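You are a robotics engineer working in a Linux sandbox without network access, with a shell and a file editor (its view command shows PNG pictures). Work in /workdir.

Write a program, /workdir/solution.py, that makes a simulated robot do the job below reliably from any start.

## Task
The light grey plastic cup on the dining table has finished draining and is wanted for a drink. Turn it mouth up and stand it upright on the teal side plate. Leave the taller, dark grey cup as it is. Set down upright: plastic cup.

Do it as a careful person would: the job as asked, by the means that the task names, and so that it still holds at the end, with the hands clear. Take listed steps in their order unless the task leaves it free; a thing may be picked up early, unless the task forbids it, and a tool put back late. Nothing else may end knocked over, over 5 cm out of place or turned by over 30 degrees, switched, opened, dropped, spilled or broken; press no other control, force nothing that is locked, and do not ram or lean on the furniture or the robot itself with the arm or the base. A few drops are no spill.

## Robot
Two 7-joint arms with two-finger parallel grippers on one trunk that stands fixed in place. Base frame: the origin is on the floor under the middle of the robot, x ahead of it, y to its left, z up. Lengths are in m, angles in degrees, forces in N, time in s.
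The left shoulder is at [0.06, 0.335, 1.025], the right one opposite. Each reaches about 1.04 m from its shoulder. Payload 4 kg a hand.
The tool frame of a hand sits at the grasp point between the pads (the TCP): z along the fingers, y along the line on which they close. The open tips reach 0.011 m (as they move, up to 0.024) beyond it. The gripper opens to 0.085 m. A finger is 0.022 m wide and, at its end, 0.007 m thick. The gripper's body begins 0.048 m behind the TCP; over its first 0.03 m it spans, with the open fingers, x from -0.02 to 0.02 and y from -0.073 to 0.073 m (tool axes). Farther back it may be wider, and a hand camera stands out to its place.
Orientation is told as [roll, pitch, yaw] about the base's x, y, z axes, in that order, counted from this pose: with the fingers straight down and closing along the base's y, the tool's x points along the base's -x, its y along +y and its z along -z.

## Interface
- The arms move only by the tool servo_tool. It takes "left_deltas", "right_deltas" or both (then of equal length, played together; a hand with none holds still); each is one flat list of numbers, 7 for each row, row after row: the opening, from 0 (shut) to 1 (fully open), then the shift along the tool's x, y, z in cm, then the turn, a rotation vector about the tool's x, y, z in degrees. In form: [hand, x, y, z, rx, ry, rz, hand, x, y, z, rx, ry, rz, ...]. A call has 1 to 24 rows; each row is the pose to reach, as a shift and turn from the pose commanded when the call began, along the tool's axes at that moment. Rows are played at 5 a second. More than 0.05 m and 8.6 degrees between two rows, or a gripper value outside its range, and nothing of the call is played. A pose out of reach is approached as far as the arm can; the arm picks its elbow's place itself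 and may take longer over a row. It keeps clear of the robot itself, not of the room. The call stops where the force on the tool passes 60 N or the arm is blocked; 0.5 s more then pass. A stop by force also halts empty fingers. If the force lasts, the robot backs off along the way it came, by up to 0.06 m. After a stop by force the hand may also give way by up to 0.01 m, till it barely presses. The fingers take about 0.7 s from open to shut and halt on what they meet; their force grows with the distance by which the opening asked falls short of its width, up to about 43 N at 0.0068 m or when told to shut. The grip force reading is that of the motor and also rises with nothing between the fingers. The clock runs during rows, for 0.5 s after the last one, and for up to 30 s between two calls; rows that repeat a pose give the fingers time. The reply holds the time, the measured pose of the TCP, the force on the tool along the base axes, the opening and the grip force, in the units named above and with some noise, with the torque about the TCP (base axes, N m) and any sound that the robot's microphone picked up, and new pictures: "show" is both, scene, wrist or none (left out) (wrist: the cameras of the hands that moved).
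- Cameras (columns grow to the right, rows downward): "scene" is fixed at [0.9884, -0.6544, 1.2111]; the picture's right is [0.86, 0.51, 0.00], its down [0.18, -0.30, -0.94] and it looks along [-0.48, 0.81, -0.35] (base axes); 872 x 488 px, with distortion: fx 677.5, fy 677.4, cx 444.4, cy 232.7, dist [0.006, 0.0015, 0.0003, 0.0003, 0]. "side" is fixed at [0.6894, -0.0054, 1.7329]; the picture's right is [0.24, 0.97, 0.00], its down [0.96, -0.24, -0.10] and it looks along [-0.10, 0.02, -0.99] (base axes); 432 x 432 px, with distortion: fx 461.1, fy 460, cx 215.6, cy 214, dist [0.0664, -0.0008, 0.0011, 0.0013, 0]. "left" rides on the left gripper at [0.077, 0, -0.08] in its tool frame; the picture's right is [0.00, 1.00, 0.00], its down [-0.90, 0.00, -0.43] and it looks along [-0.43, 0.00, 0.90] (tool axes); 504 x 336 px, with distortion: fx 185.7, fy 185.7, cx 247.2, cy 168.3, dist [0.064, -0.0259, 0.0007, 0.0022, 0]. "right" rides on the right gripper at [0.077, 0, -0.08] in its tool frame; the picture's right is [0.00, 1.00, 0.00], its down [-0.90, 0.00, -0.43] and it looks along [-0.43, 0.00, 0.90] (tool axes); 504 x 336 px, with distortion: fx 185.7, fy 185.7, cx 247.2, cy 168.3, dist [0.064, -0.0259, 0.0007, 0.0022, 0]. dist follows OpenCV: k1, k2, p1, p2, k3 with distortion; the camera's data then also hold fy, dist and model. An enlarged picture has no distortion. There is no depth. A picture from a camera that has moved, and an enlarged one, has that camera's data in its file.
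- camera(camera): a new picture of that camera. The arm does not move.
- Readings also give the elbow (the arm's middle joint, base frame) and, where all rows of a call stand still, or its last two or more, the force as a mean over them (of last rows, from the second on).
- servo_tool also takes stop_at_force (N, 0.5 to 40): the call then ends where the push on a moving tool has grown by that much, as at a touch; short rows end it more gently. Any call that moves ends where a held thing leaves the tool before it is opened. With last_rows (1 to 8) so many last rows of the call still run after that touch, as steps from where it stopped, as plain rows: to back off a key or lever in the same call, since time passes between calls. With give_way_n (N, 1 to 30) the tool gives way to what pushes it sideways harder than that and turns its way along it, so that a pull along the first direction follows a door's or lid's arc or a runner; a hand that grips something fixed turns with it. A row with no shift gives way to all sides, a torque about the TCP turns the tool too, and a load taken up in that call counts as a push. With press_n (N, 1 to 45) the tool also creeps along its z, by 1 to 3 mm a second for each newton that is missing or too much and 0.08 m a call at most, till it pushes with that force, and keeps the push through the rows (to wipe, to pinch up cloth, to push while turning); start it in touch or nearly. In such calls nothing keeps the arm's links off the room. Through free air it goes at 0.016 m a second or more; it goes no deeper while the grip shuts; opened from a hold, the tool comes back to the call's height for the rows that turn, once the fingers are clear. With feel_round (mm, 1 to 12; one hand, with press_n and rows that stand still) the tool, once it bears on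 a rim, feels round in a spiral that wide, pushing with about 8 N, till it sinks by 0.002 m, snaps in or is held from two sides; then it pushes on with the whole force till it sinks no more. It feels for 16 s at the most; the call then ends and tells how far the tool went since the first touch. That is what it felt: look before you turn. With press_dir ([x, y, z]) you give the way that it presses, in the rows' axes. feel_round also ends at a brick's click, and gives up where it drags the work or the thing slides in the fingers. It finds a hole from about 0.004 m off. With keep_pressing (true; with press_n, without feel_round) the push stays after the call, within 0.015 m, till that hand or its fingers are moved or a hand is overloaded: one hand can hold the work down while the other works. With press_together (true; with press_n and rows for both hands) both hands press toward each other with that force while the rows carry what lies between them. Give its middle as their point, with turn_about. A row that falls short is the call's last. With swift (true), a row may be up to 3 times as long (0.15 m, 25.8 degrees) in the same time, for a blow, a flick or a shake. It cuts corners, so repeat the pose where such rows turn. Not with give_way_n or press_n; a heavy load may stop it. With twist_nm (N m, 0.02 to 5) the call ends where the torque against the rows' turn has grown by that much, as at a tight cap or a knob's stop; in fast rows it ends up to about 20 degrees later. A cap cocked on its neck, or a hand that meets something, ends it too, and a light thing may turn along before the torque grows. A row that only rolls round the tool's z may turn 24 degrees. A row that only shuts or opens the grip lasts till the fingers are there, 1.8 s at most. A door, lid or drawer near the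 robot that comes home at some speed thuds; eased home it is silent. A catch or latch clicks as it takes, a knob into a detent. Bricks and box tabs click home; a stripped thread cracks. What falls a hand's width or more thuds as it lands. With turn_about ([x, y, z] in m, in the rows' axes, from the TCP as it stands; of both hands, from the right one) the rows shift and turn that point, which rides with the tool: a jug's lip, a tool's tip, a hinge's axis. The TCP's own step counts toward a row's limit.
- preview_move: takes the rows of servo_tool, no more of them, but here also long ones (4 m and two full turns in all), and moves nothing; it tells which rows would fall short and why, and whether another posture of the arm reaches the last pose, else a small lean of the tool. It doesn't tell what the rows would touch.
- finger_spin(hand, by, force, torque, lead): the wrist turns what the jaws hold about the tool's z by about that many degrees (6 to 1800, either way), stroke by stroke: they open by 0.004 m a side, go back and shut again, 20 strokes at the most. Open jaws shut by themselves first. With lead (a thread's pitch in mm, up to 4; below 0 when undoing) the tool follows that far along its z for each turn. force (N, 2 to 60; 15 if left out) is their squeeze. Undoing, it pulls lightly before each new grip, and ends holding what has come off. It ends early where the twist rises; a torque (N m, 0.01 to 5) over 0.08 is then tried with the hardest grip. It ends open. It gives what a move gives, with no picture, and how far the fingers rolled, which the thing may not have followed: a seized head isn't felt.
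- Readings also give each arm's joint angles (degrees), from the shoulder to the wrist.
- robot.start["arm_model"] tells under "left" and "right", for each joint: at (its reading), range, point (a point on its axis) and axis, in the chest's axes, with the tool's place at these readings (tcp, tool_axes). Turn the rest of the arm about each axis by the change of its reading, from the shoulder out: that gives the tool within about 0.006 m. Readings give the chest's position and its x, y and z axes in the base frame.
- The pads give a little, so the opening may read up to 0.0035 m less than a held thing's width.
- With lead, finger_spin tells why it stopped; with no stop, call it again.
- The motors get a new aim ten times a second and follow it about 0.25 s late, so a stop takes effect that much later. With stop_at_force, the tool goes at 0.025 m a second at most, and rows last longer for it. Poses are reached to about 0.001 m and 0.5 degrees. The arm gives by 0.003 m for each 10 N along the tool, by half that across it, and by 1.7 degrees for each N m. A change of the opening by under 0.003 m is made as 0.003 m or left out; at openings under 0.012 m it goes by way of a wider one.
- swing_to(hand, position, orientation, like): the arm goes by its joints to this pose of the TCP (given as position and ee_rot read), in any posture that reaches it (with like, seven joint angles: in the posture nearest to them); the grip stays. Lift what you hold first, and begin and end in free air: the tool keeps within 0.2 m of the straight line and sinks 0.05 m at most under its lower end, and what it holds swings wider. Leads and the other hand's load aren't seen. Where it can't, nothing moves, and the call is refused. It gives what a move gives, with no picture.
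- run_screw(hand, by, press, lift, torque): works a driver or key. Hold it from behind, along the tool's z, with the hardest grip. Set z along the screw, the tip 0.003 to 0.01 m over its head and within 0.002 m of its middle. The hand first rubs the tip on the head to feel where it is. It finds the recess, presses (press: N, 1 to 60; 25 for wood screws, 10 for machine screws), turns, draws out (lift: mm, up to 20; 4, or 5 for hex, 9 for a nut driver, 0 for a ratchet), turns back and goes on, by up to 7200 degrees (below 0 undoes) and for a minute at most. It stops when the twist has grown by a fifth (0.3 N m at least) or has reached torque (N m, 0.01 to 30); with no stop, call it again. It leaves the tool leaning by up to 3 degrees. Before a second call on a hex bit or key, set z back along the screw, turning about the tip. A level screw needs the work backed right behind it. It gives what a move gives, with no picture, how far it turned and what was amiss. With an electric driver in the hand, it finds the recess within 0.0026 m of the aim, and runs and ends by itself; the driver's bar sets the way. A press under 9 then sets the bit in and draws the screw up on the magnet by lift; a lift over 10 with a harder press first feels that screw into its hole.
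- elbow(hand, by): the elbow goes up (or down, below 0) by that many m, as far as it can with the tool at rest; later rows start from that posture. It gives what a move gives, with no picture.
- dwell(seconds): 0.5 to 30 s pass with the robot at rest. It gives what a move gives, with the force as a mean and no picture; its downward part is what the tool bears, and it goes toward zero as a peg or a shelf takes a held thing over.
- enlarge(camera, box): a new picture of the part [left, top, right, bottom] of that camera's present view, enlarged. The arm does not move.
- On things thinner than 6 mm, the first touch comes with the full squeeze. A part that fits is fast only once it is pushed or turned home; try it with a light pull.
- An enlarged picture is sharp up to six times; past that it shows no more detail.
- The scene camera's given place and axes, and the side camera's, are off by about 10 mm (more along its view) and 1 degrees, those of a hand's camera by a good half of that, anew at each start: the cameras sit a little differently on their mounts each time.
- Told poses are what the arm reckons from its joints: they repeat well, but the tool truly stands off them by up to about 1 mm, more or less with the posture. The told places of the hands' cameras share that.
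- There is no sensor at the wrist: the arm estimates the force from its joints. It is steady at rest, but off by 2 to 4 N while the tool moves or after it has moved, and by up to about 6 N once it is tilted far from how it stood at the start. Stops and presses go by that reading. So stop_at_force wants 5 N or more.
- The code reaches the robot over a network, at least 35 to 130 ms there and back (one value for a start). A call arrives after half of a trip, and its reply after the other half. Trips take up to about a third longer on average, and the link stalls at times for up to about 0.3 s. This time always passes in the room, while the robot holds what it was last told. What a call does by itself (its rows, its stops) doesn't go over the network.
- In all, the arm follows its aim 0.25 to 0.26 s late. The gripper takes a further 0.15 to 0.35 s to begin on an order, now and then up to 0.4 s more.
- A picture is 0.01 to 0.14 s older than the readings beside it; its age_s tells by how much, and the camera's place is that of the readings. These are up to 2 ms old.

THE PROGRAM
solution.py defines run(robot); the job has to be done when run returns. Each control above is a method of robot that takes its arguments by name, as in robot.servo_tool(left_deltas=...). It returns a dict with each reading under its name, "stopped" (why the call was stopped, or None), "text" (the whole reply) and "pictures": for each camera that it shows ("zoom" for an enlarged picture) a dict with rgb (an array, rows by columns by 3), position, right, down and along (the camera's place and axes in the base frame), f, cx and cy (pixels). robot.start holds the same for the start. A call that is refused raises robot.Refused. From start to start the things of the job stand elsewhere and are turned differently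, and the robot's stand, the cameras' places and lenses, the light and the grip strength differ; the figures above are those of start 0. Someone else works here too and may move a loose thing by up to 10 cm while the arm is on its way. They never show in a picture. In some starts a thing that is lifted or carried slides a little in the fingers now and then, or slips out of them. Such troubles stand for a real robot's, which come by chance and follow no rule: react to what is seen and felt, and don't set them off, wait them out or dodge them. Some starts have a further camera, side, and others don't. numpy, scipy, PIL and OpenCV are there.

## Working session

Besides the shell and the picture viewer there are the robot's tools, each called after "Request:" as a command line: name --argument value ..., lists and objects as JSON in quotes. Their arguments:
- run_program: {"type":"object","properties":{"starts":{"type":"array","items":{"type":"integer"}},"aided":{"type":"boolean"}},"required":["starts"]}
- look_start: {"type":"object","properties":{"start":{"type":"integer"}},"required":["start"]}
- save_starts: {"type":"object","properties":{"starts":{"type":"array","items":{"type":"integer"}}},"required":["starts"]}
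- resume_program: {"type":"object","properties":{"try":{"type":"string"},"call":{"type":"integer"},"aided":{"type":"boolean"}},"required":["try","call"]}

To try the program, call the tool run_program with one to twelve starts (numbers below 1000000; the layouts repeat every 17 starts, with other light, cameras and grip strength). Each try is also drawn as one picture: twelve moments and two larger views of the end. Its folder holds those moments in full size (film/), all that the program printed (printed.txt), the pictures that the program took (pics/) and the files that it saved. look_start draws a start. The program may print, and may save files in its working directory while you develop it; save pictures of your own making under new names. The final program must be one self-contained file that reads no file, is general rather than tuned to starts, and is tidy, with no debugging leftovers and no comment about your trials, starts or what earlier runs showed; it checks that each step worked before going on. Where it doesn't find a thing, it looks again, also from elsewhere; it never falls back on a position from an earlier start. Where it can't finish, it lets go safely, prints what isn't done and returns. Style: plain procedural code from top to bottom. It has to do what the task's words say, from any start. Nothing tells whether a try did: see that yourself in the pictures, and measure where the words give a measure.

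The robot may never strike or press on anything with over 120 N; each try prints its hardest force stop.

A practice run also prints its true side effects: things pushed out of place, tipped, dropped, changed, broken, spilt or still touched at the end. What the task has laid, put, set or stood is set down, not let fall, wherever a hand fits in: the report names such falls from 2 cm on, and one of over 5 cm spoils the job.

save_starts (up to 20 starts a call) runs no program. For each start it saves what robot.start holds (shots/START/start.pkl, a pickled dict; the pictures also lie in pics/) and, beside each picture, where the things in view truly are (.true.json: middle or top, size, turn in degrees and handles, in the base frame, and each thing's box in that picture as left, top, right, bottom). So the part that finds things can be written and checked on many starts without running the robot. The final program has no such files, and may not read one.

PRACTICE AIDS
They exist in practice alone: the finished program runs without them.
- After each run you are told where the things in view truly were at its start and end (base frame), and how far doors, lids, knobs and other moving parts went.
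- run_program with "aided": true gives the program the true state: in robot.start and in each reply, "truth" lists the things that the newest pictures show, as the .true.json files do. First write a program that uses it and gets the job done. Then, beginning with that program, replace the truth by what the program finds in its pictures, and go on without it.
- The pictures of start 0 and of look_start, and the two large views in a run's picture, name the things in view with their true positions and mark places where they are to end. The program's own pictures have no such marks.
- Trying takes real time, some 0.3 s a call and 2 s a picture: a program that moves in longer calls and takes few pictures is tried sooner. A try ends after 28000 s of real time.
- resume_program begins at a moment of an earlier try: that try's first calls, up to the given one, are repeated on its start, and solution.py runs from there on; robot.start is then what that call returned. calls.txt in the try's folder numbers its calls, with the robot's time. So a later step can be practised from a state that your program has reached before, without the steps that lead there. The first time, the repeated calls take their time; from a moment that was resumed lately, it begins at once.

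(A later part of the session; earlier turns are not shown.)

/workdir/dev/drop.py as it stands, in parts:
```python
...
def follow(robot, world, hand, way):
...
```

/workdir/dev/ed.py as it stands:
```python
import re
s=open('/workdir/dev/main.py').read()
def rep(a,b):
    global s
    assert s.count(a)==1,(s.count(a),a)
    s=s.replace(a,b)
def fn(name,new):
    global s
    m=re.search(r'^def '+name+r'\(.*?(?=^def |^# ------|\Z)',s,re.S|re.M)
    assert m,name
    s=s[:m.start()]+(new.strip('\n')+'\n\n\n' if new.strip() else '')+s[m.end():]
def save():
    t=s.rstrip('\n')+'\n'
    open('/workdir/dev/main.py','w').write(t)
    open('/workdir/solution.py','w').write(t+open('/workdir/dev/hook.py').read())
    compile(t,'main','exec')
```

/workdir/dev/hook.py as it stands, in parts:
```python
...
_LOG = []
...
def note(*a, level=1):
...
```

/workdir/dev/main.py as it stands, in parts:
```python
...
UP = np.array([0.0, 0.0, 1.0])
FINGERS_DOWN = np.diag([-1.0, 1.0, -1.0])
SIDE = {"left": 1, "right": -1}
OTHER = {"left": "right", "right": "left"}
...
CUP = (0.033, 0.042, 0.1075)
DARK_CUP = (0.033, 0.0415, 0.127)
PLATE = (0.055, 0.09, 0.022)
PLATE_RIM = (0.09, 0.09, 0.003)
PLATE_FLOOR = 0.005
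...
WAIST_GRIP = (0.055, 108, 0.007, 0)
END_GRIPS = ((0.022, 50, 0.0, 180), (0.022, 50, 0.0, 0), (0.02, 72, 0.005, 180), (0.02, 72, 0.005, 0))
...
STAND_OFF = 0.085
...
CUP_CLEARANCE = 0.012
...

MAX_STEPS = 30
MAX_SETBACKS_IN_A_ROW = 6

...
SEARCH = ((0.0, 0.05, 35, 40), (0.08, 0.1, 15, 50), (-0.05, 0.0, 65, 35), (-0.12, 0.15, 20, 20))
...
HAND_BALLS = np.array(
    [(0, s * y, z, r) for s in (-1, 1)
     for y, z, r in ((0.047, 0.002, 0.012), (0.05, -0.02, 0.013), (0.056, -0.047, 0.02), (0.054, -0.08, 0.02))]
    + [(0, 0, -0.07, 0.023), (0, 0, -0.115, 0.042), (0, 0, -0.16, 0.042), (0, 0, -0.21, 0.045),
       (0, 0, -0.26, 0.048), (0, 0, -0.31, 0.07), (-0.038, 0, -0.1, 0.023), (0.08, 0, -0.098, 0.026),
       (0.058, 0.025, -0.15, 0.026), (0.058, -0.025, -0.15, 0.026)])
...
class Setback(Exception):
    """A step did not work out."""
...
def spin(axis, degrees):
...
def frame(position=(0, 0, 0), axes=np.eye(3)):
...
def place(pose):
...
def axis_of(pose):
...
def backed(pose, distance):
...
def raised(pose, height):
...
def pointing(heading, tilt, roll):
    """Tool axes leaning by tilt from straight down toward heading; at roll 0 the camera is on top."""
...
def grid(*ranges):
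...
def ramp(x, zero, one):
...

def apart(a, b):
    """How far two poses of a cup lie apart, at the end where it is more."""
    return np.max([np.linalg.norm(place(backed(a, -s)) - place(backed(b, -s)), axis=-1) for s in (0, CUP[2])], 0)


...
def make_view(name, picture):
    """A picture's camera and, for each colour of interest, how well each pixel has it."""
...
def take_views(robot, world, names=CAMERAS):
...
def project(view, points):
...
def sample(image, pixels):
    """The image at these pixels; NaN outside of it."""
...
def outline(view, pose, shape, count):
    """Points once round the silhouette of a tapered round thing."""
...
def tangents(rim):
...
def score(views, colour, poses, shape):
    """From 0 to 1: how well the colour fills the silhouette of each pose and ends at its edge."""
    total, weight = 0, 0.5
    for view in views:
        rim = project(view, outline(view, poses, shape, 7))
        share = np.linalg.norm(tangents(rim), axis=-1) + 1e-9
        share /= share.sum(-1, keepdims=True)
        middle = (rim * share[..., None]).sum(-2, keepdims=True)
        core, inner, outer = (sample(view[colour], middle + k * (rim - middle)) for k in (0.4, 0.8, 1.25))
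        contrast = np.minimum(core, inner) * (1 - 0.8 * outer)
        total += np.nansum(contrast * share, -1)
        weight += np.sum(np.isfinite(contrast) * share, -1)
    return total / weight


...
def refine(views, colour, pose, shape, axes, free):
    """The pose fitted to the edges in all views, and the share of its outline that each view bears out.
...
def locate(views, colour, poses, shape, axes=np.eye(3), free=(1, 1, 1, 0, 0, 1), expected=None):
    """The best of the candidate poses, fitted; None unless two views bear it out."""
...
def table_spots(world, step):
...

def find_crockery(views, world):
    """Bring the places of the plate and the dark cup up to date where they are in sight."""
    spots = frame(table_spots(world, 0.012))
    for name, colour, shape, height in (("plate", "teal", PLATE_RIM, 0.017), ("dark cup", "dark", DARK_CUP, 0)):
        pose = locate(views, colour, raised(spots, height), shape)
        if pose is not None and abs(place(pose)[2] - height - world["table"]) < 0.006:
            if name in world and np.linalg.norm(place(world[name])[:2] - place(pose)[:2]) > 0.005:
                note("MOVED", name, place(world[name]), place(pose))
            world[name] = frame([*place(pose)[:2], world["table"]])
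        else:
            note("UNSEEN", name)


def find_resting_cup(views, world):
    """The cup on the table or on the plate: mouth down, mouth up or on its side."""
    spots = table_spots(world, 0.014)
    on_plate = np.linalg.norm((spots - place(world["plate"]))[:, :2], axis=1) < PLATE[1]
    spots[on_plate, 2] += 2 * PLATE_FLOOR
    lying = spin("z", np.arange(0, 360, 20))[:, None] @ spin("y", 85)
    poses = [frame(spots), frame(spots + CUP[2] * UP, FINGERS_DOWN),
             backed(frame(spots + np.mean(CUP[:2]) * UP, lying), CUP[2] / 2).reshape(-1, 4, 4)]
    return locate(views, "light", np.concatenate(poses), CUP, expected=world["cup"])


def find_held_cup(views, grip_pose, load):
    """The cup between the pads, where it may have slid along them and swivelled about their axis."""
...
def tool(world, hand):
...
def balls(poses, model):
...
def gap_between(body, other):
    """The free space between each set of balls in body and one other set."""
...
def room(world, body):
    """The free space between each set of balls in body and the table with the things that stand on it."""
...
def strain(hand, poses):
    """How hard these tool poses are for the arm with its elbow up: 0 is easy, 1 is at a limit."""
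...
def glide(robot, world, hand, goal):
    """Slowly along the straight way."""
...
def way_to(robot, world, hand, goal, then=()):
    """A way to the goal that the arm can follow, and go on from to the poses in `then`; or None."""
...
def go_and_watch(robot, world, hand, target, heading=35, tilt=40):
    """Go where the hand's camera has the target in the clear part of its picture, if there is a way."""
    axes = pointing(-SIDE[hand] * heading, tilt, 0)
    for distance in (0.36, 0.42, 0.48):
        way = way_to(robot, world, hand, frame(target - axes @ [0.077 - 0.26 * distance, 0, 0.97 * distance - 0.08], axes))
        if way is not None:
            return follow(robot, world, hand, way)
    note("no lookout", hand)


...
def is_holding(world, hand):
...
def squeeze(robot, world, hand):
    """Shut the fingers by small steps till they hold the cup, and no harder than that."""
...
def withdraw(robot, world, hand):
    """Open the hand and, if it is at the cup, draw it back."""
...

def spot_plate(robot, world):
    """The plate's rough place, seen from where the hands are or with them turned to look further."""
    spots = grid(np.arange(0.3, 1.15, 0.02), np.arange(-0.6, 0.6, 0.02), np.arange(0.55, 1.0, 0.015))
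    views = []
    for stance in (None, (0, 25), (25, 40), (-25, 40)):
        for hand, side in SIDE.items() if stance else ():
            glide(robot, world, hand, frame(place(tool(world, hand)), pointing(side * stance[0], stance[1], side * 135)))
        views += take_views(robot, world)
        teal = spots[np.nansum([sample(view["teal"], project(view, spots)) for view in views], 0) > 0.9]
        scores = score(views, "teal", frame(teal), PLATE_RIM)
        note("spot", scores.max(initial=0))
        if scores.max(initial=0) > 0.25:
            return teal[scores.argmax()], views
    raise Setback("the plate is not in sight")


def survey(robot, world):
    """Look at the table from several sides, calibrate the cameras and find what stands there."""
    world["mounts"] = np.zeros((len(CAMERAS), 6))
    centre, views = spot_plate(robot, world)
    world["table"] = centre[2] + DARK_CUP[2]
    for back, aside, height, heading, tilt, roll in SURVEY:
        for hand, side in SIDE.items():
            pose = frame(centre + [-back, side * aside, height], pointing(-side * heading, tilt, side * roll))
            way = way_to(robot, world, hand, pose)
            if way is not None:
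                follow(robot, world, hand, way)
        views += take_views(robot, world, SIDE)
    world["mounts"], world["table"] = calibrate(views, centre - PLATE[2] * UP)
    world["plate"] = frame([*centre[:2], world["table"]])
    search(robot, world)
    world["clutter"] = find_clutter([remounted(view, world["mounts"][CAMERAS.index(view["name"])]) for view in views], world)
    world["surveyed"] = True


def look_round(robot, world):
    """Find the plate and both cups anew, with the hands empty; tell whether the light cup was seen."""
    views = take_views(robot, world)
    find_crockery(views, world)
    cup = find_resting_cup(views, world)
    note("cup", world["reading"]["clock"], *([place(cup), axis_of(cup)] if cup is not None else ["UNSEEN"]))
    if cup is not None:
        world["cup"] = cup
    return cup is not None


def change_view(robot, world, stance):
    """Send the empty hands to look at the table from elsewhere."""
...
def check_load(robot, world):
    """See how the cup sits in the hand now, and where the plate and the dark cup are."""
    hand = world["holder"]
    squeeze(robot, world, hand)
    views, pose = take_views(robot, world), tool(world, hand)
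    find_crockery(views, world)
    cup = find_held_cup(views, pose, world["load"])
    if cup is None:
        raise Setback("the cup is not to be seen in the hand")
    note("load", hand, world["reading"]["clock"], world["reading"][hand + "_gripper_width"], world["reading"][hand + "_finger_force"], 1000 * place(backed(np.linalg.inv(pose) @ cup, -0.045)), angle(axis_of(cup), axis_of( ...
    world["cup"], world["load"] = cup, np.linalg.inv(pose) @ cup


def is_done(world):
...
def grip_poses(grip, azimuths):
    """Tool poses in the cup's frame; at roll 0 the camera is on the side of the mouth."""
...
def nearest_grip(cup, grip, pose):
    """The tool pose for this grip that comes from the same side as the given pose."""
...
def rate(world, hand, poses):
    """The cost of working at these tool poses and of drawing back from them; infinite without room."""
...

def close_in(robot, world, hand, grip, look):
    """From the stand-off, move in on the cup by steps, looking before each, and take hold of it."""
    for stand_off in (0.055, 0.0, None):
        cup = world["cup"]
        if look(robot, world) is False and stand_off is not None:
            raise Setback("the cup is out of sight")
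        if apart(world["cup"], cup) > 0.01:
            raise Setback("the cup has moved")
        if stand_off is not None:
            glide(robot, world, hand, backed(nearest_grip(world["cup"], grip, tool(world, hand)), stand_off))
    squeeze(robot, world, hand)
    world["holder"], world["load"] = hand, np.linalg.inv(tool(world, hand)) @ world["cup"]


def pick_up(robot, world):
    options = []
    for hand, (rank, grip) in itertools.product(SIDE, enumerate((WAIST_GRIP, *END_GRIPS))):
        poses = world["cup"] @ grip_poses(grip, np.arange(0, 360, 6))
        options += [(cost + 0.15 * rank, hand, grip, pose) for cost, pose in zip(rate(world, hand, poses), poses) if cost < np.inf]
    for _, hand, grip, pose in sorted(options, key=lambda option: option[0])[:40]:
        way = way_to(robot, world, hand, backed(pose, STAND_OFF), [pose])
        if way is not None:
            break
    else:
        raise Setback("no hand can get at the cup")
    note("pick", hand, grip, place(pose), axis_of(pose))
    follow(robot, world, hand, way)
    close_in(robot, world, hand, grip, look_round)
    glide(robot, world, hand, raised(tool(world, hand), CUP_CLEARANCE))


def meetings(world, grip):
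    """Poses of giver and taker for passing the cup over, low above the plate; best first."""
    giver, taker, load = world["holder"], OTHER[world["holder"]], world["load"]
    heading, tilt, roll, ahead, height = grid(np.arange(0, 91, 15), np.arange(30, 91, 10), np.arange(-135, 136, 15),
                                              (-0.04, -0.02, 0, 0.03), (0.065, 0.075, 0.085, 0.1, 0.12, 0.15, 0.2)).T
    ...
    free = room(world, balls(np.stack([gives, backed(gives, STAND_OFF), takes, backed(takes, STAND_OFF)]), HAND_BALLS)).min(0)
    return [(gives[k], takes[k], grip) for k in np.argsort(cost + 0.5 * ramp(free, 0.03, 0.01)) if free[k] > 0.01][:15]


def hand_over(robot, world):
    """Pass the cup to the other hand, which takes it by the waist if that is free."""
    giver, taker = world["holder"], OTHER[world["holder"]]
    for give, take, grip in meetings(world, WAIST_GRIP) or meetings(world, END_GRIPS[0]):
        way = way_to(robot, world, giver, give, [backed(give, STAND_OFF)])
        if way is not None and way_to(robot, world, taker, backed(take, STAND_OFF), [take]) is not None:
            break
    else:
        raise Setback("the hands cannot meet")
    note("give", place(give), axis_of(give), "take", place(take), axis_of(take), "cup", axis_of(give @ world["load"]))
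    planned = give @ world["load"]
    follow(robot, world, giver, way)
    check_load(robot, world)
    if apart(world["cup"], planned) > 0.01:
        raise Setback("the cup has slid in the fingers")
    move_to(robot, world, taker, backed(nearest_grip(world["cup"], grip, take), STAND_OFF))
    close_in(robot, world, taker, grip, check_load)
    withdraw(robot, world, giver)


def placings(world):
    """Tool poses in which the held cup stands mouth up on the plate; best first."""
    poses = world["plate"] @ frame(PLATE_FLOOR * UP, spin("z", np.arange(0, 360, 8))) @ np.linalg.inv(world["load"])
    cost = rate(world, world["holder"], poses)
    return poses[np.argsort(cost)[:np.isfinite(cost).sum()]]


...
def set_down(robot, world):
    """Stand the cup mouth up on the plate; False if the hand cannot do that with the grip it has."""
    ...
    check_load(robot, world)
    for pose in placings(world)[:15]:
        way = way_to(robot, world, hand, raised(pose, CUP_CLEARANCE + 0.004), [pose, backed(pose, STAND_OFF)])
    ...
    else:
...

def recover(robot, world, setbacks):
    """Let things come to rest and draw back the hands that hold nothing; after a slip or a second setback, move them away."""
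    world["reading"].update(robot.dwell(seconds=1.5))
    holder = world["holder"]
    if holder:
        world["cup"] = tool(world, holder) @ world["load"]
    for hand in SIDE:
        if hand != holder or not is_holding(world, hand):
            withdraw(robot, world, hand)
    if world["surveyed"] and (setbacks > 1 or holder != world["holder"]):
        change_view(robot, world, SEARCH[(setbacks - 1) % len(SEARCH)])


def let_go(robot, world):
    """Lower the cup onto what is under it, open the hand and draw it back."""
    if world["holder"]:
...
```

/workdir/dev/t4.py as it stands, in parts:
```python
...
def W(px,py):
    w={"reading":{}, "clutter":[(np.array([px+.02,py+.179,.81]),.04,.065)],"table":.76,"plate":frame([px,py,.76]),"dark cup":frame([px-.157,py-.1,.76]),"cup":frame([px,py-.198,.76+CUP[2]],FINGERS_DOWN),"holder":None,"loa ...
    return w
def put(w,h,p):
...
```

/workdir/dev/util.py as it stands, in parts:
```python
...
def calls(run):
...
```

```bash
cd /workdir/dev; cat > e4.py <<'E'
from ed import *
rep('''def apart(a, b):''','''def shortlist(cost):
    """Indices to try in turn: the cheapest, then ever more different ones; none of infinite cost."""
    count = np.isfinite(cost).sum()
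    return np.argsort(cost)[np.unique(np.geomspace(1, count, 24).astype(int)) - 1] if count else []


def apart(a, b):''')
rep('''    return [(gives[k], takes[k], grip) for k in np.argsort(cost + 0.5 * ramp(free, 0.03, 0.01)) if free[k] > 0.01][:15]''',
'''    cost = np.where(free > 0.01, cost + 0.5 * ramp(free, 0.03, 0.01), np.inf)
    return [(gives[k], takes[k], grip) for k in shortlist(cost)]''')
rep('''    cost = rate(world, world["holder"], poses)
    return poses[np.argsort(cost)[:np.isfinite(cost).sum()]]''','''    return poses[shortlist(rate(world, world["holder"], poses))]''')
rep('for pose in placings(world)[:15]:','for pose in placings(world):')
fn('hand_over','''
def hand_over(robot, world):
    """Pass the cup to the other hand, which takes it by the waist if that is free."""
    giver, taker, load = world["holder"], OTHER[world["holder"]], world["load"]
    for give, take, grip in meetings(world, WAIST_GRIP) or meetings(world, END_GRIPS[0]):
        way = way_to(robot, world, giver, give, [backed(give, STAND_OFF)])
        if way is None:
            continue
        note("give", place(give), axis_of(give), "take", place(take), axis_of(take), "cup", axis_of(give @ world["load"]))
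        follow(robot, world, giver, way)
        check_load(robot, world)
        if apart(world["load"], load) > 0.01:
            raise Setback("the cup has slid in the fingers")
        take = nearest_grip(world["cup"], grip, take)
        way = way_to(robot, world, taker, backed(take, STAND_OFF), [take])
        if way is not None:
            break
    else:
        raise Setback("the hands cannot meet")
    follow(robot, world, taker, way)
    close_in(robot, world, taker, grip, check_load)
    withdraw(robot, world, giver)
''')
fn('move_to','')
fn('close_in','''
def close_in(robot, world, hand, grip, look):
    """From the stand-off, move in on the cup by steps, looking before each, and take hold of it."""
    for stand_off in (0.055, 0.0, None):
        cup = world["cup"]
        if look(robot, world) is False and stand_off is not None:
            raise Setback("the cup is out of sight")
        if apart(world["cup"], cup) > 0.01:
            raise Setback("the cup has moved")
        if stand_off is not None:
            pose = nearest_grip(world["cup"], grip, tool(world, hand))
            body = balls(pose, HAND_BALLS)
            note("room", room(world, body), gap_between(body, balls(tool(world, OTHER[hand]), HAND_BALLS)), level=2)
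            if min(room(world, body), gap_between(body, balls(tool(world, OTHER[hand]), HAND_BALLS))) < -0.004:
                raise Setback(f"the {hand} hand has no room at the cup")
            glide(robot, world, hand, backed(pose, stand_off))
    squeeze(robot, world, hand)
    world["holder"], world["load"] = hand, np.linalg.inv(tool(world, hand)) @ world["cup"]
''')
fn('pick_up','''
def pick_up(robot, world):
    options, costs = [], []
    for hand, (rank, grip) in itertools.product(SIDE, enumerate((WAIST_GRIP, *END_GRIPS))):
        poses = world["cup"] @ grip_poses(grip, np.arange(0, 360, 6))
        options += [(hand, grip, pose) for pose in poses]
        costs += list(rate(world, hand, poses) + 0.15 * rank)
    for k in shortlist(costs):
        hand, grip, pose = options[k]
        way = way_to(robot, world, hand, backed(pose, STAND_OFF), [pose])
        if way is not None:
            break
    else:
        raise Setback("no hand can get at the cup")
    note("pick", hand, grip, place(pose), axis_of(pose))
    follow(robot, world, hand, way)
    close_in(robot, world, hand, grip, look_round)
    glide(robot, world, hand, raised(tool(world, hand), CUP_CLEARANCE))
''')
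rep('MAX_STEPS = 30','MAX_STEPS = 40')
save()
E
python e4.py; cat > t7.py <<'E'
from t4 import *
def best(w,grips):
    b=(9,None)
    for hand in SIDE:
        for gi,g in enumerate(grips):
            poses=w['cup']@grip_poses(g,np.arange(0,360,6))
            both=np.stack([poses,backed(poses,STAND_OFF)])
            ok=room(w,balls(both,HAND_BALLS)).min(0)>0
            s=strain(hand,both).max(0)
            if ok.any() and s[ok].min()<b[0]: b=(s[ok].min(),hand[0]+str(gi))
    return b
if __name__=='__main__':
  G=(WAIST_GRIP,*END_GRIPS)
  for px,py in ((.785,.049),(.714,.12),(.75,.014),(.785,.12)):
    w=W(px,py)
    for dx,dy,z in ((0,0,.047),(.03,-.02,.049),(0,-.15,.0375),(.06,-.25,.0375),(-.06,-.17,.0375),(.14,-.02,.0375),(-.14,.04,.0375)):
        out=[]
        for hd in range(0,360,20):
            w['cup']=backed(frame([px+dx,py+dy,.76+z],spin('z',hd)@spin('y',84)),CUP[2]/2)
            s,k=best(w,G); out.append('--- ' if s>0.99 else f'{k}{int(s*10)} ')
        print(px,py,f'{dx:5.2f} {dy:5.2f}',''.join(out))
E
python t7.py
```

```text
0.785 0.049  0.00  0.00 l20 l40 l40 l00 l00 l03 r02 r06 r06 r08 l06 l05 l03 l32 l40 l20 l20 l20 
0.785 0.049  0.03 -0.02 l20 l20 l40 l00 l00 l02 r03 r04 r08 l08 l06 l04 l03 l31 l40 l20 l20 l20 
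0.785 0.049  0.00 -0.15 r40 r20 r20 r20 r40 r30 r04 --- --- r08 r08 r06 r04 r02 r00 r00 r04 --- 
0.785 0.049  0.06 -0.25 r20 r20 r20 r20 r41 r02 r04 r06 r07 r09 r08 r05 r03 r01 r00 r40 r20 r20 
0.785 0.049 -0.06 -0.17 --- r40 r20 r20 r20 r10 r30 r37 r07 r09 r09 r07 r06 r03 r00 r00 r00 r05 
0.785 0.049  0.14 -0.02 l23 r26 r18 --- --- --- --- --- --- --- --- --- --- --- --- --- l27 l24 
0.785 0.049 -0.14  0.04 l20 l00 l00 l00 l01 r00 r01 r03 r05 r07 l06 l30 l30 l10 l20 l20 l20 l40 
0.714 0.12  0.00  0.00 l40 l40 l00 l00 l00 r21 r02 r04 r05 r07 l07 l05 l30 l31 l20 l20 l20 l40 
0.714 0.12  0.03 -0.02 l40 l40 l00 l00 r20 l02 r02 r04 r06 r07 l07 l05 l30 l30 l40 l20 l20 l20 
0.714 0.12  0.00 -0.15 r40 r40 r20 l00 r20 r11 r30 r36 --- r08 l06 l04 l03 l41 l20 l20 l40 r05 
0.714 0.12  0.06 -0.25 l20 r20 r20 r20 r40 r30 r03 r05 r07 l07 l05 l04 r04 r02 l20 l20 l20 l20 
0.714 0.12 -0.06 -0.17 r07 r40 r20 r20 r20 r10 r30 r30 r06 r08 l08 l32 l12 l03 r01 r00 r00 r00 
0.714 0.12  0.14 -0.02 l20 l22 r24 l08 --- r39 l05 l07 --- l09 l07 l05 --- l38 --- l16 l20 l20 
0.714 0.12 -0.14  0.04 l40 l00 l00 l00 l01 r00 r00 r02 r04 r07 l32 l30 l30 l10 l40 l20 l40 r20 
0.75 0.014  0.00  0.00 l20 l40 l40 l00 l01 r00 r02 r04 r06 l08 l06 l04 l02 l31 l40 l20 l20 l20 
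0.75 0.014  0.03 -0.02 l20 l20 l40 l00 r20 r00 r03 r04 r06 l08 l06 l04 l03 l31 l40 l20 l20 l20 
0.75 0.014  0.00 -0.15 r40 r20 r20 r20 r40 r30 r31 r07 --- r09 r08 r06 r04 l41 l20 r00 r01 r08 
0.75 0.014  0.06 -0.25 r20 r20 r20 r20 r01 r31 r04 r06 r08 r08 r06 r05 r03 r01 r00 r40 r20 r20 
0.75 0.014 -0.06 -0.17 --- r40 r20 r20 r20 r10 r30 r34 r07 r09 r09 r07 r05 r03 r00 r00 r00 r02 
0.75 0.014  0.14 -0.02 r20 r21 r24 --- --- --- --- r07 --- --- --- --- --- --- --- --- l24 l22 
0.75 0.014 -0.14  0.04 l20 l00 l00 l00 r01 r00 r01 r03 r05 r07 l34 l30 l10 l10 l20 l20 l40 l40 
0.785 0.12  0.00  0.00 l20 l40 l40 l00 l00 l02 l04 l06 l07 l08 l07 l05 l03 l31 l40 l20 l20 l20 
0.785 0.12  0.03 -0.02 l20 l20 l40 l00 l00 l02 l04 r05 --- l08 l07 l05 l03 l30 l40 l20 l20 l20 
0.785 0.12  0.00 -0.15 r40 r20 r20 r20 r40 r31 r35 --- --- r08 l07 r07 r05 l31 l20 r00 l43 --- 
0.785 0.12  0.06 -0.25 r20 r20 r20 r20 r41 r02 r04 r05 r07 r08 --- r05 r04 r02 r01 r41 r20 r20 
0.785 0.12 -0.06 -0.17 --- r40 r20 r20 r40 r11 r30 r37 r06 r08 r09 r08 r07 r03 r01 r00 r00 r05 
0.785 0.12  0.14 -0.02 l21 l27 --- --- --- --- --- --- --- --- --- --- --- --- --- --- l26 l21 
0.785 0.12 -0.14  0.04 l40 l00 l00 l00 l00 l03 r01 r03 r05 r07 l07 l30 l30 l10 l40 l20 l20 l40 
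```

```bash
cd /workdir/dev; grep -h -B1 "the cup has moved" ../runs/01[1-4]*/log.txt | grep -v -E "SETBACK|--|#" | cut -c1-70 | head -12; cat > t8.py <<'E'
from t4 import *
from multiprocessing import Pool
class R:
    class Refused(Exception): pass
def fake_reach(robot,world,hand,way): return strain(hand,way).max()<0.97
def fake_follow(robot,world,hand,way):
    put(world,hand,way[-1])
    if world['holder']==hand: world['cup']=way[-1]@world['load']
S.in_reach=fake_reach; S.follow=fake_follow
S.look_round=lambda r,w:True
S.check_load=lambda r,w:None
S.squeeze=lambda r,w,h:w['opening'].update({h:.8})
S.set_fingers=lambda r,w,h,x:w['opening'].update({h:1.})
S.touch_down=lambda r,w,d:fake_follow(r,w,w['holder'],[raised(tool(w,w['holder']),-.005)])
def go(w):
    px,py=w.pop('home')
    for h,s in SIDE.items(): put(w,h,frame([px-.1,py+s*.19,1.015],pointing(-s*35,45,0)))
    w.update(opening={'left':1,'right':1},surveyed=True); S._LOG.clear(); tr=''; bad=0
    for k in range(9):
        try:
            if bad: 
                for h in SIDE:
                    if h!=w['holder']: withdraw(R,w,h)
                if bad>1: change_view(R,w,SEARCH[(bad-1)%4])
            if w['holder'] is None:
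                if is_done(w): return 'ok '+tr+('N' if any('no lookout' in l for l in S._LOG) else '')
                pick_up(R,w); tr+='P'+w['holder'][0]
            elif set_down(R,w): tr+='S'
            else: hand_over(R,w); tr+='H'
            bad=0
        except Setback as e: tr+=f'<{str(e)[:14]}>'; bad+=1
        if bad>2: break
    return 'FAIL '+tr
def case(a):
    px,py,name,d,hd=a
    w=W(px,py); w['home']=(px,py)
    w[name]=frame([d*np.cos(np.radians(hd)),d*np.sin(np.radians(hd)),0])@w[name]
    P={n:place(w[n])[:2] for n in ('cup','plate','dark cup')}; P['tub']=w['clutter'][0][0][:2]; r=dict(zip(P,(.042,.09,.042,.03)))
    if any(np.linalg.norm(P[name]-P[o])<r[name]+r[o]+.005 for o in P if o!=name): return None
    return go(w)
if __name__=='__main__':
    A=[(px,py,n,d,hd) for px,py in ((.785,.049),(.714,.12),(.75,.014),(.785,.12)) for n in ('cup','plate','dark cup') for d in (.06,.1) for hd in range(0,360,30)]
    import collections
    res=Pool(8).map(case,A)
    print(collections.Counter(res))
    for a,r in zip(A,res):
        if r and (r.startswith('FAIL') or '<' in r): print(a,r)
E
nproc; time OMP_NUM_THREADS=1 OPENBLAS_NUM_THREADS=1 python t8.py
```

```text
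[98] cup 105 [0.639,-0.502,0.793] [-0.409,0.907,0.097]
[38] cup 34.8 [0.808,-0.259,0.868] [0.005,0.002,-1.]
[38] cup 37.6 [0.845,-0.115,0.869] [0.008,0.003,-1.]
[38] cup 35 [0.771,-0.172,0.865] [-0.001,0.001,-1.]
[38] cup 33.6 [0.784,-0.187,0.867] [-0.,-0.003,-1.]
[38] cup 34.5 [0.823,-0.116,0.866] [-0.001,0.,-1.]
[38] cup 36.8 [0.809,-0.149,0.867] [-0.,0.002,-1.]
2
Counter({'ok PrHS': 200, None: 84, 'FAIL <no hand can ge><no hand can ge><no hand can ge>': 4})
(0.785, 0.049, 'dark cup', 0.1, 300) FAIL <no hand can ge><no hand can ge><no hand can ge>
(0.714, 0.12, 'dark cup', 0.1, 300) FAIL <no hand can ge><no hand can ge><no hand can ge>
(0.75, 0.014, 'dark cup', 0.1, 300) FAIL <no hand can ge><no hand can ge><no hand can ge>
(0.785, 0.12, 'dark cup', 0.1, 300) FAIL <no hand can ge><no hand can ge><no hand can ge>
real	2m6.850s
user	3m29.548s
sys	0m30.728s
```

```bash
cd /workdir/dev; cat > t9.py <<'E'
from util import *
import os,sys
def looks(run):
    st,C=calls(run); F=pickle.load(open(f'/workdir/runs/{run}/fits.pkl','rb'))
    for k in range(0,len(F),3):
        n=F[k][0]
        views=[dict(make_view(v['name'],C[n-3+j][2]['pictures'][v['name']]),**v) for j,v in enumerate(F[k][5])]
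        yield n,views,{f[1]:f[4] for f in F[k:k+3]}
def score2(views, colour, poses, shape, ks):
    total, weight = 0, 0.5
    for view in views:
        rim = project(view, outline(view, poses, shape, 7))
        share = np.linalg.norm(tangents(rim), axis=-1) + 1e-9
        share /= share.sum(-1, keepdims=True)
        middle = (rim * share[..., None]).sum(-2, keepdims=True)
        core, inner, outer = (sample(view[colour], middle + k * (rim - middle)) for k in ks)
        contrast = np.minimum(core, inner) * (1 - 0.8 * outer)
        total += np.nansum(contrast * share, -1)
        weight += np.sum(np.isfinite(contrast) * share, -1)
    return total / weight
if __name__=='__main__':
  for run in ['014_start30','014_start32','014_start35','014_start36','014_start38']:
    pl=None
    for n,views,fit in looks(run):
        if fit['teal'] is not None: pl=fit['teal']
        c=fit['light']
        if c is None or (abs(axis_of(c)[2])<0.35 and place(backed(c,-.054))[2]<.815):
            out=[]
            for p in ([] if c is None else (c, backed(c,-CUP[2])@frame(axes=spin('x',180)))):
                q,b=refine(views,'light',p,CUP,np.eye(3),(1,1,1,0,0,1)); out.append((round(float(score(views,'light',q,CUP)*sum(b)),2),round(float(sorted(b)[-2]),2)))
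            print(run,n,out,'plate',fit['teal'] is not None,[round(float(score2(views,'teal',pl,PLATE_RIM,ks)),2) for ks in ((.4,.8,1.25),(.65,.85,1.25))])
E
python t9.py; grep -c "UNSEEN plate" ../runs/014*/log.txt | tr '\n' ' '
```

```text
014_start30 109 [(1.67, 0.98), (0.85, 0.51)] plate True [0.28, 0.51]
014_start30 114 [(1.47, 0.98), (0.81, 0.48)] plate True [0.15, 0.44]
014_start30 118 [(1.36, 0.98), (0.78, 0.49)] plate False [0.08, 0.44]
014_start30 122 [(1.03, 0.84), (0.57, 0.56)] plate True [0.11, 0.28]
014_start35 99 [(2.2, 0.96), (0.98, 0.5)] plate True [0.21, 0.43]
014_start35 105 [(1.93, 0.87), (0.93, 0.49)] plate True [0.27, 0.42]
014_start35 109 [(1.73, 0.88), (0.88, 0.49)] plate True [0.28, 0.39]
014_start35 113 [(1.02, 0.84), (0.53, 0.37)] plate True [0.2, 0.38]
014_start36 130 [(2.16, 0.96), (1.09, 0.5)] plate True [0.28, 0.49]
014_start36 135 [(1.79, 0.92), (0.96, 0.54)] plate True [0.26, 0.5]
014_start36 139 [(1.8, 0.93), (0.96, 0.53)] plate True [0.23, 0.47]
014_start36 143 [(0.74, 0.82), (0.35, 0.4)] plate True [0.22, 0.49]
014_start36 165 [(2.09, 0.98), (1.0, 0.51)] plate True [0.31, 0.48]
014_start36 170 [(1.76, 0.9), (0.99, 0.56)] plate True [0.28, 0.53]
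014_start36 174 [(1.75, 0.93), (0.95, 0.51)] plate True [0.25, 0.47]
014_start36 178 [(0.76, 0.87), (0.36, 0.39)] plate True [0.26, 0.47]
014_start38 108 [(1.8, 0.97), (0.97, 0.5)] plate True [0.34, 0.49]
014_start38 113 [(1.28, 0.71), (0.88, 0.51)] plate True [0.22, 0.36]
014_start38 117 [(1.3, 0.62), (0.9, 0.49)] plate True [0.22, 0.37]
014_start38 121 [(0.82, 0.56), (0.45, 0.37)] plate False [0.08, 0.17]
../runs/014_start29/log.txt:0 ../runs/014_start30/log.txt:1 ../runs/014_start31/log.txt:0 ../runs/014_start32/log.txt:1 ../runs/014_start33/log.txt:0 ../runs/014_start34/log.txt:1 ../runs/014_start35/log.txt:2 ../runs/014_start36/log.txt:2 ../runs/014_start37/log.txt:0 ../runs/014_start38/log.txt:2 
```

```bash
cd /workdir/dev; cat > e5.py <<'E'
from ed import *
rep('for k in (0.4, 0.8, 1.25))','for k in (0.62, 0.82, 1.25))')
fn('find_crockery','''
def find_crockery(views, world):
    """Bring the places of the plate and the dark cup up to date; give the names of those that were seen."""
    spots = frame(table_spots(world, 0.012))
    seen = set()
    for name, colour, shape, height in (("plate", "teal", PLATE_RIM, 0.017), ("dark cup", "dark", DARK_CUP, 0)):
        pose = locate(views, colour, raised(spots, height), shape)
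        if pose is not None and abs(place(pose)[2] - height - world["table"]) < 0.006:
            if name in world and np.linalg.norm(place(world[name])[:2] - place(pose)[:2]) > 0.005:
                note("MOVED", name, place(world[name]), place(pose))
            world[name] = frame([*place(pose)[:2], world["table"]])
            seen.add(name)
        else:
            note("UNSEEN", name)
    return seen
''')
fn('find_resting_cup','''
def find_resting_cup(views, world):
    """The cup on the table or on the plate: mouth down, mouth up or on its side."""
    spots = table_spots(world, 0.014)
    spots[np.linalg.norm(spots - place(world["plate"]), axis=1) < PLATE[1], 2] += 2 * PLATE_FLOOR
    overturn = frame(CUP[2] * UP, FINGERS_DOWN)
    lying = frame(spots + np.mean(CUP[:2]) * UP, spin("z", np.arange(0, 360, 20))[:, None] @ spin("y", 85))
    poses = np.concatenate([frame(spots), frame(spots) @ overturn, backed(lying, CUP[2] / 2).reshape(-1, 4, 4)])
    pose = locate(views, "light", poses, CUP, expected=world["cup"])
    # Only the taper tells the mouth from the base, so the other way round gets a fit of its own.
    return None if pose is None else locate(views, "light", pose @ overturn[None], CUP, expected=pose)
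''')
fn('spot_plate','''
def spot_plate(robot, world):
    """The plate's rough place, seen from where the hands are or with them turned to look further."""
    spots = grid(np.arange(0.3, 1.15, 0.02), np.arange(-0.6, 0.6, 0.02), np.arange(0.55, 1.0, 0.015))
    views = []
    for heading in (None, 20, -20):
        if heading is not None:
            for hand, side in SIDE.items():
                glide(robot, world, hand, frame(place(tool(world, hand)), pointing(side * heading, 20, side * 160)))
        views += take_views(robot, world)
        teal = spots[np.nansum([sample(view["teal"], project(view, spots)) for view in views], 0) > 0.9]
        scores = score(views, "teal", frame(teal), PLATE_RIM)
        note("spot", scores.max(initial=0))
        if scores.max(initial=0) > 0.25:
            return teal[scores.argmax()], views
    raise Setback("the plate is not in sight")
''')
rep('''    search(robot, world)
    world["clutter"]''','''    search(robot, world, {"cup", "plate", "dark cup"})
    world["clutter"]''')
fn('look_round','''
def look_round(robot, world):
    """With the hands empty, find the plate and both cups anew; give the names of those that were seen."""
    views = take_views(robot, world)
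    seen = find_crockery(views, world)
    cup = find_resting_cup(views, world)
    note("cup", world["reading"]["clock"], *([place(cup), axis_of(cup)] if cup is not None else ["UNSEEN"]))
    if cup is None:
        return seen
    world["cup"] = cup
    return seen | {"cup"}
''')
fn('search','''
def search(robot, world, wanted):
    """Look round from one place after another till the wanted things are found."""
    for stance in (None, *SEARCH):
        if stance:
            change_view(robot, world, stance)
        wanted = wanted - look_round(robot, world)
        if not wanted:
            return
    raise Setback("not in sight: " + ", ".join(sorted(wanted)))
''')
rep('''        search(robot, world)
        if is_done''','''        search(robot, world, {"cup"})
        if is_done''')
rep('''    find_crockery(views, world)
    cup = find_held_cup''','''    seen = find_crockery(views, world)
    cup = find_held_cup''')
rep('''    world["cup"], world["load"] = cup, np.linalg.inv(pose) @ cup
''','''    world["cup"], world["load"] = cup, np.linalg.inv(pose) @ cup
    return seen | {"cup"}
''')
rep('if look(robot, world) is False and stand_off is not None:','if "cup" not in look(robot, world) and stand_off is not None:')
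fn('recover','''
def recover(robot, world, setbacks):
    """Let things come to rest and draw back the empty hands; the more setbacks in a row, the fresher the start."""
    world["reading"].update(robot.dwell(seconds=1.5))
    holder = world["holder"]
    if holder:
        world["cup"] = tool(world, holder) @ world["load"]
    for hand in SIDE:
        if hand != holder or not is_holding(world, hand):
            withdraw(robot, world, hand)
    if setbacks == MAX_SETBACKS_IN_A_ROW // 2:
        let_go(robot, world)
    if world["surveyed"] and (setbacks > 1 or holder != world["holder"]):
        change_view(robot, world, SEARCH[(setbacks - 1) % len(SEARCH)])
''')
rep('MAX_SETBACKS_IN_A_ROW = 6','MAX_SETBACKS_IN_A_ROW = 8')
save()
E
python e5.py; cat > t10.py <<'E'
from t9 import *
from multiprocessing import Pool
def one(run):
    out=[];w=None
    st,C=calls(run)
    for n,views,fit in looks(run):
        if w is None: w={'table':float(place(fit['dark'])[2]*.3+.76*.7),'plate':frame([*place(fit['teal'])[:2],.76]),'cup':None}; d0=fit['dark']; p0=fit['teal']
        seen=find_crockery(views,w)
        for name,col,ref in (('plate','teal',p0),('dark cup','dark',d0)):
            e=np.linalg.norm(place(w[name])[:2]-place(ref)[:2]) if name in seen else None
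            out.append((name,'unseen' if e is None else 'ok' if e<.008 else f'off {e:.3f} {run} {n}', fit[col] is not None))
        r=[c[2] for c in C[:n] if 'clock' in c[2]][-1]
        if max(r['left_finger_force'],r['right_finger_force'])<7:
            c=find_resting_cup(views,w); o=fit['light']
            out.append(('cup','unseen '+run+str(n) if c is None else 'new '+run+str(n) if o is None else 'ok' if apart(c,o)<.005 else f'off {apart(c,o):.3f} {run} {n}', o is not None))
            if c is not None: w['cup']=c
    return out
if __name__=='__main__':
    import collections
    R=['012_start18','012_start19','014_start30','014_start32','014_start34','014_start35','014_start36','014_start38']
    for k,v in sorted(collections.Counter(sum(Pool(2).map(one,R),[])).items()): print(k,v)
E
time OMP_NUM_THREADS=1 OPENBLAS_NUM_THREADS=1 python t10.py
```

```text
('cup', 'ok', True) 89
('cup', 'unseen 012_start1874', False) 1
('cup', 'unseen 012_start19102', True) 1
('cup', 'unseen 012_start19106', True) 1
('cup', 'unseen 012_start19110', True) 1
('cup', 'unseen 012_start19114', True) 1
('cup', 'unseen 012_start19118', True) 1
('cup', 'unseen 012_start19122', True) 1
('cup', 'unseen 012_start19126', True) 1
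('cup', 'unseen 012_start19130', True) 1
('cup', 'unseen 012_start19134', True) 1
('cup', 'unseen 012_start19138', True) 1
('cup', 'unseen 012_start19142', True) 1
('cup', 'unseen 012_start19146', True) 1
('cup', 'unseen 012_start19150', True) 1
('cup', 'unseen 012_start19154', True) 1
('cup', 'unseen 012_start19158', True) 1
('cup', 'unseen 012_start19162', True) 1
('cup', 'unseen 012_start19166', True) 1
('cup', 'unseen 012_start19170', True) 1
('cup', 'unseen 012_start19174', True) 1
('cup', 'unseen 012_start19178', True) 1
('cup', 'unseen 012_start1961', True) 1
('cup', 'unseen 012_start1967', False) 1
('cup', 'unseen 012_start1971', False) 1
('cup', 'unseen 012_start1979', False) 1
('cup', 'unseen 012_start1986', False) 1
('cup', 'unseen 012_start1993', True) 1
('cup', 'unseen 012_start1998', True) 1
('dark cup', 'off 0.012 012_start18 61', True) 1
('dark cup', 'off 0.012 012_start18 84', True) 1
('dark cup', 'ok', True) 176
('dark cup', 'unseen', False) 20
('dark cup', 'unseen', True) 8
('plate', 'ok', False) 6
('plate', 'ok', True) 194
('plate', 'unseen', False) 3
('plate', 'unseen', True) 3
real	2m29.716s
user	4m45.942s
sys	0m6.337s
```

```bash
cd /workdir/dev; cat drop.py >> ../solution.py; cd ..; python -c "import solution"
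```

```text
(no output)
```

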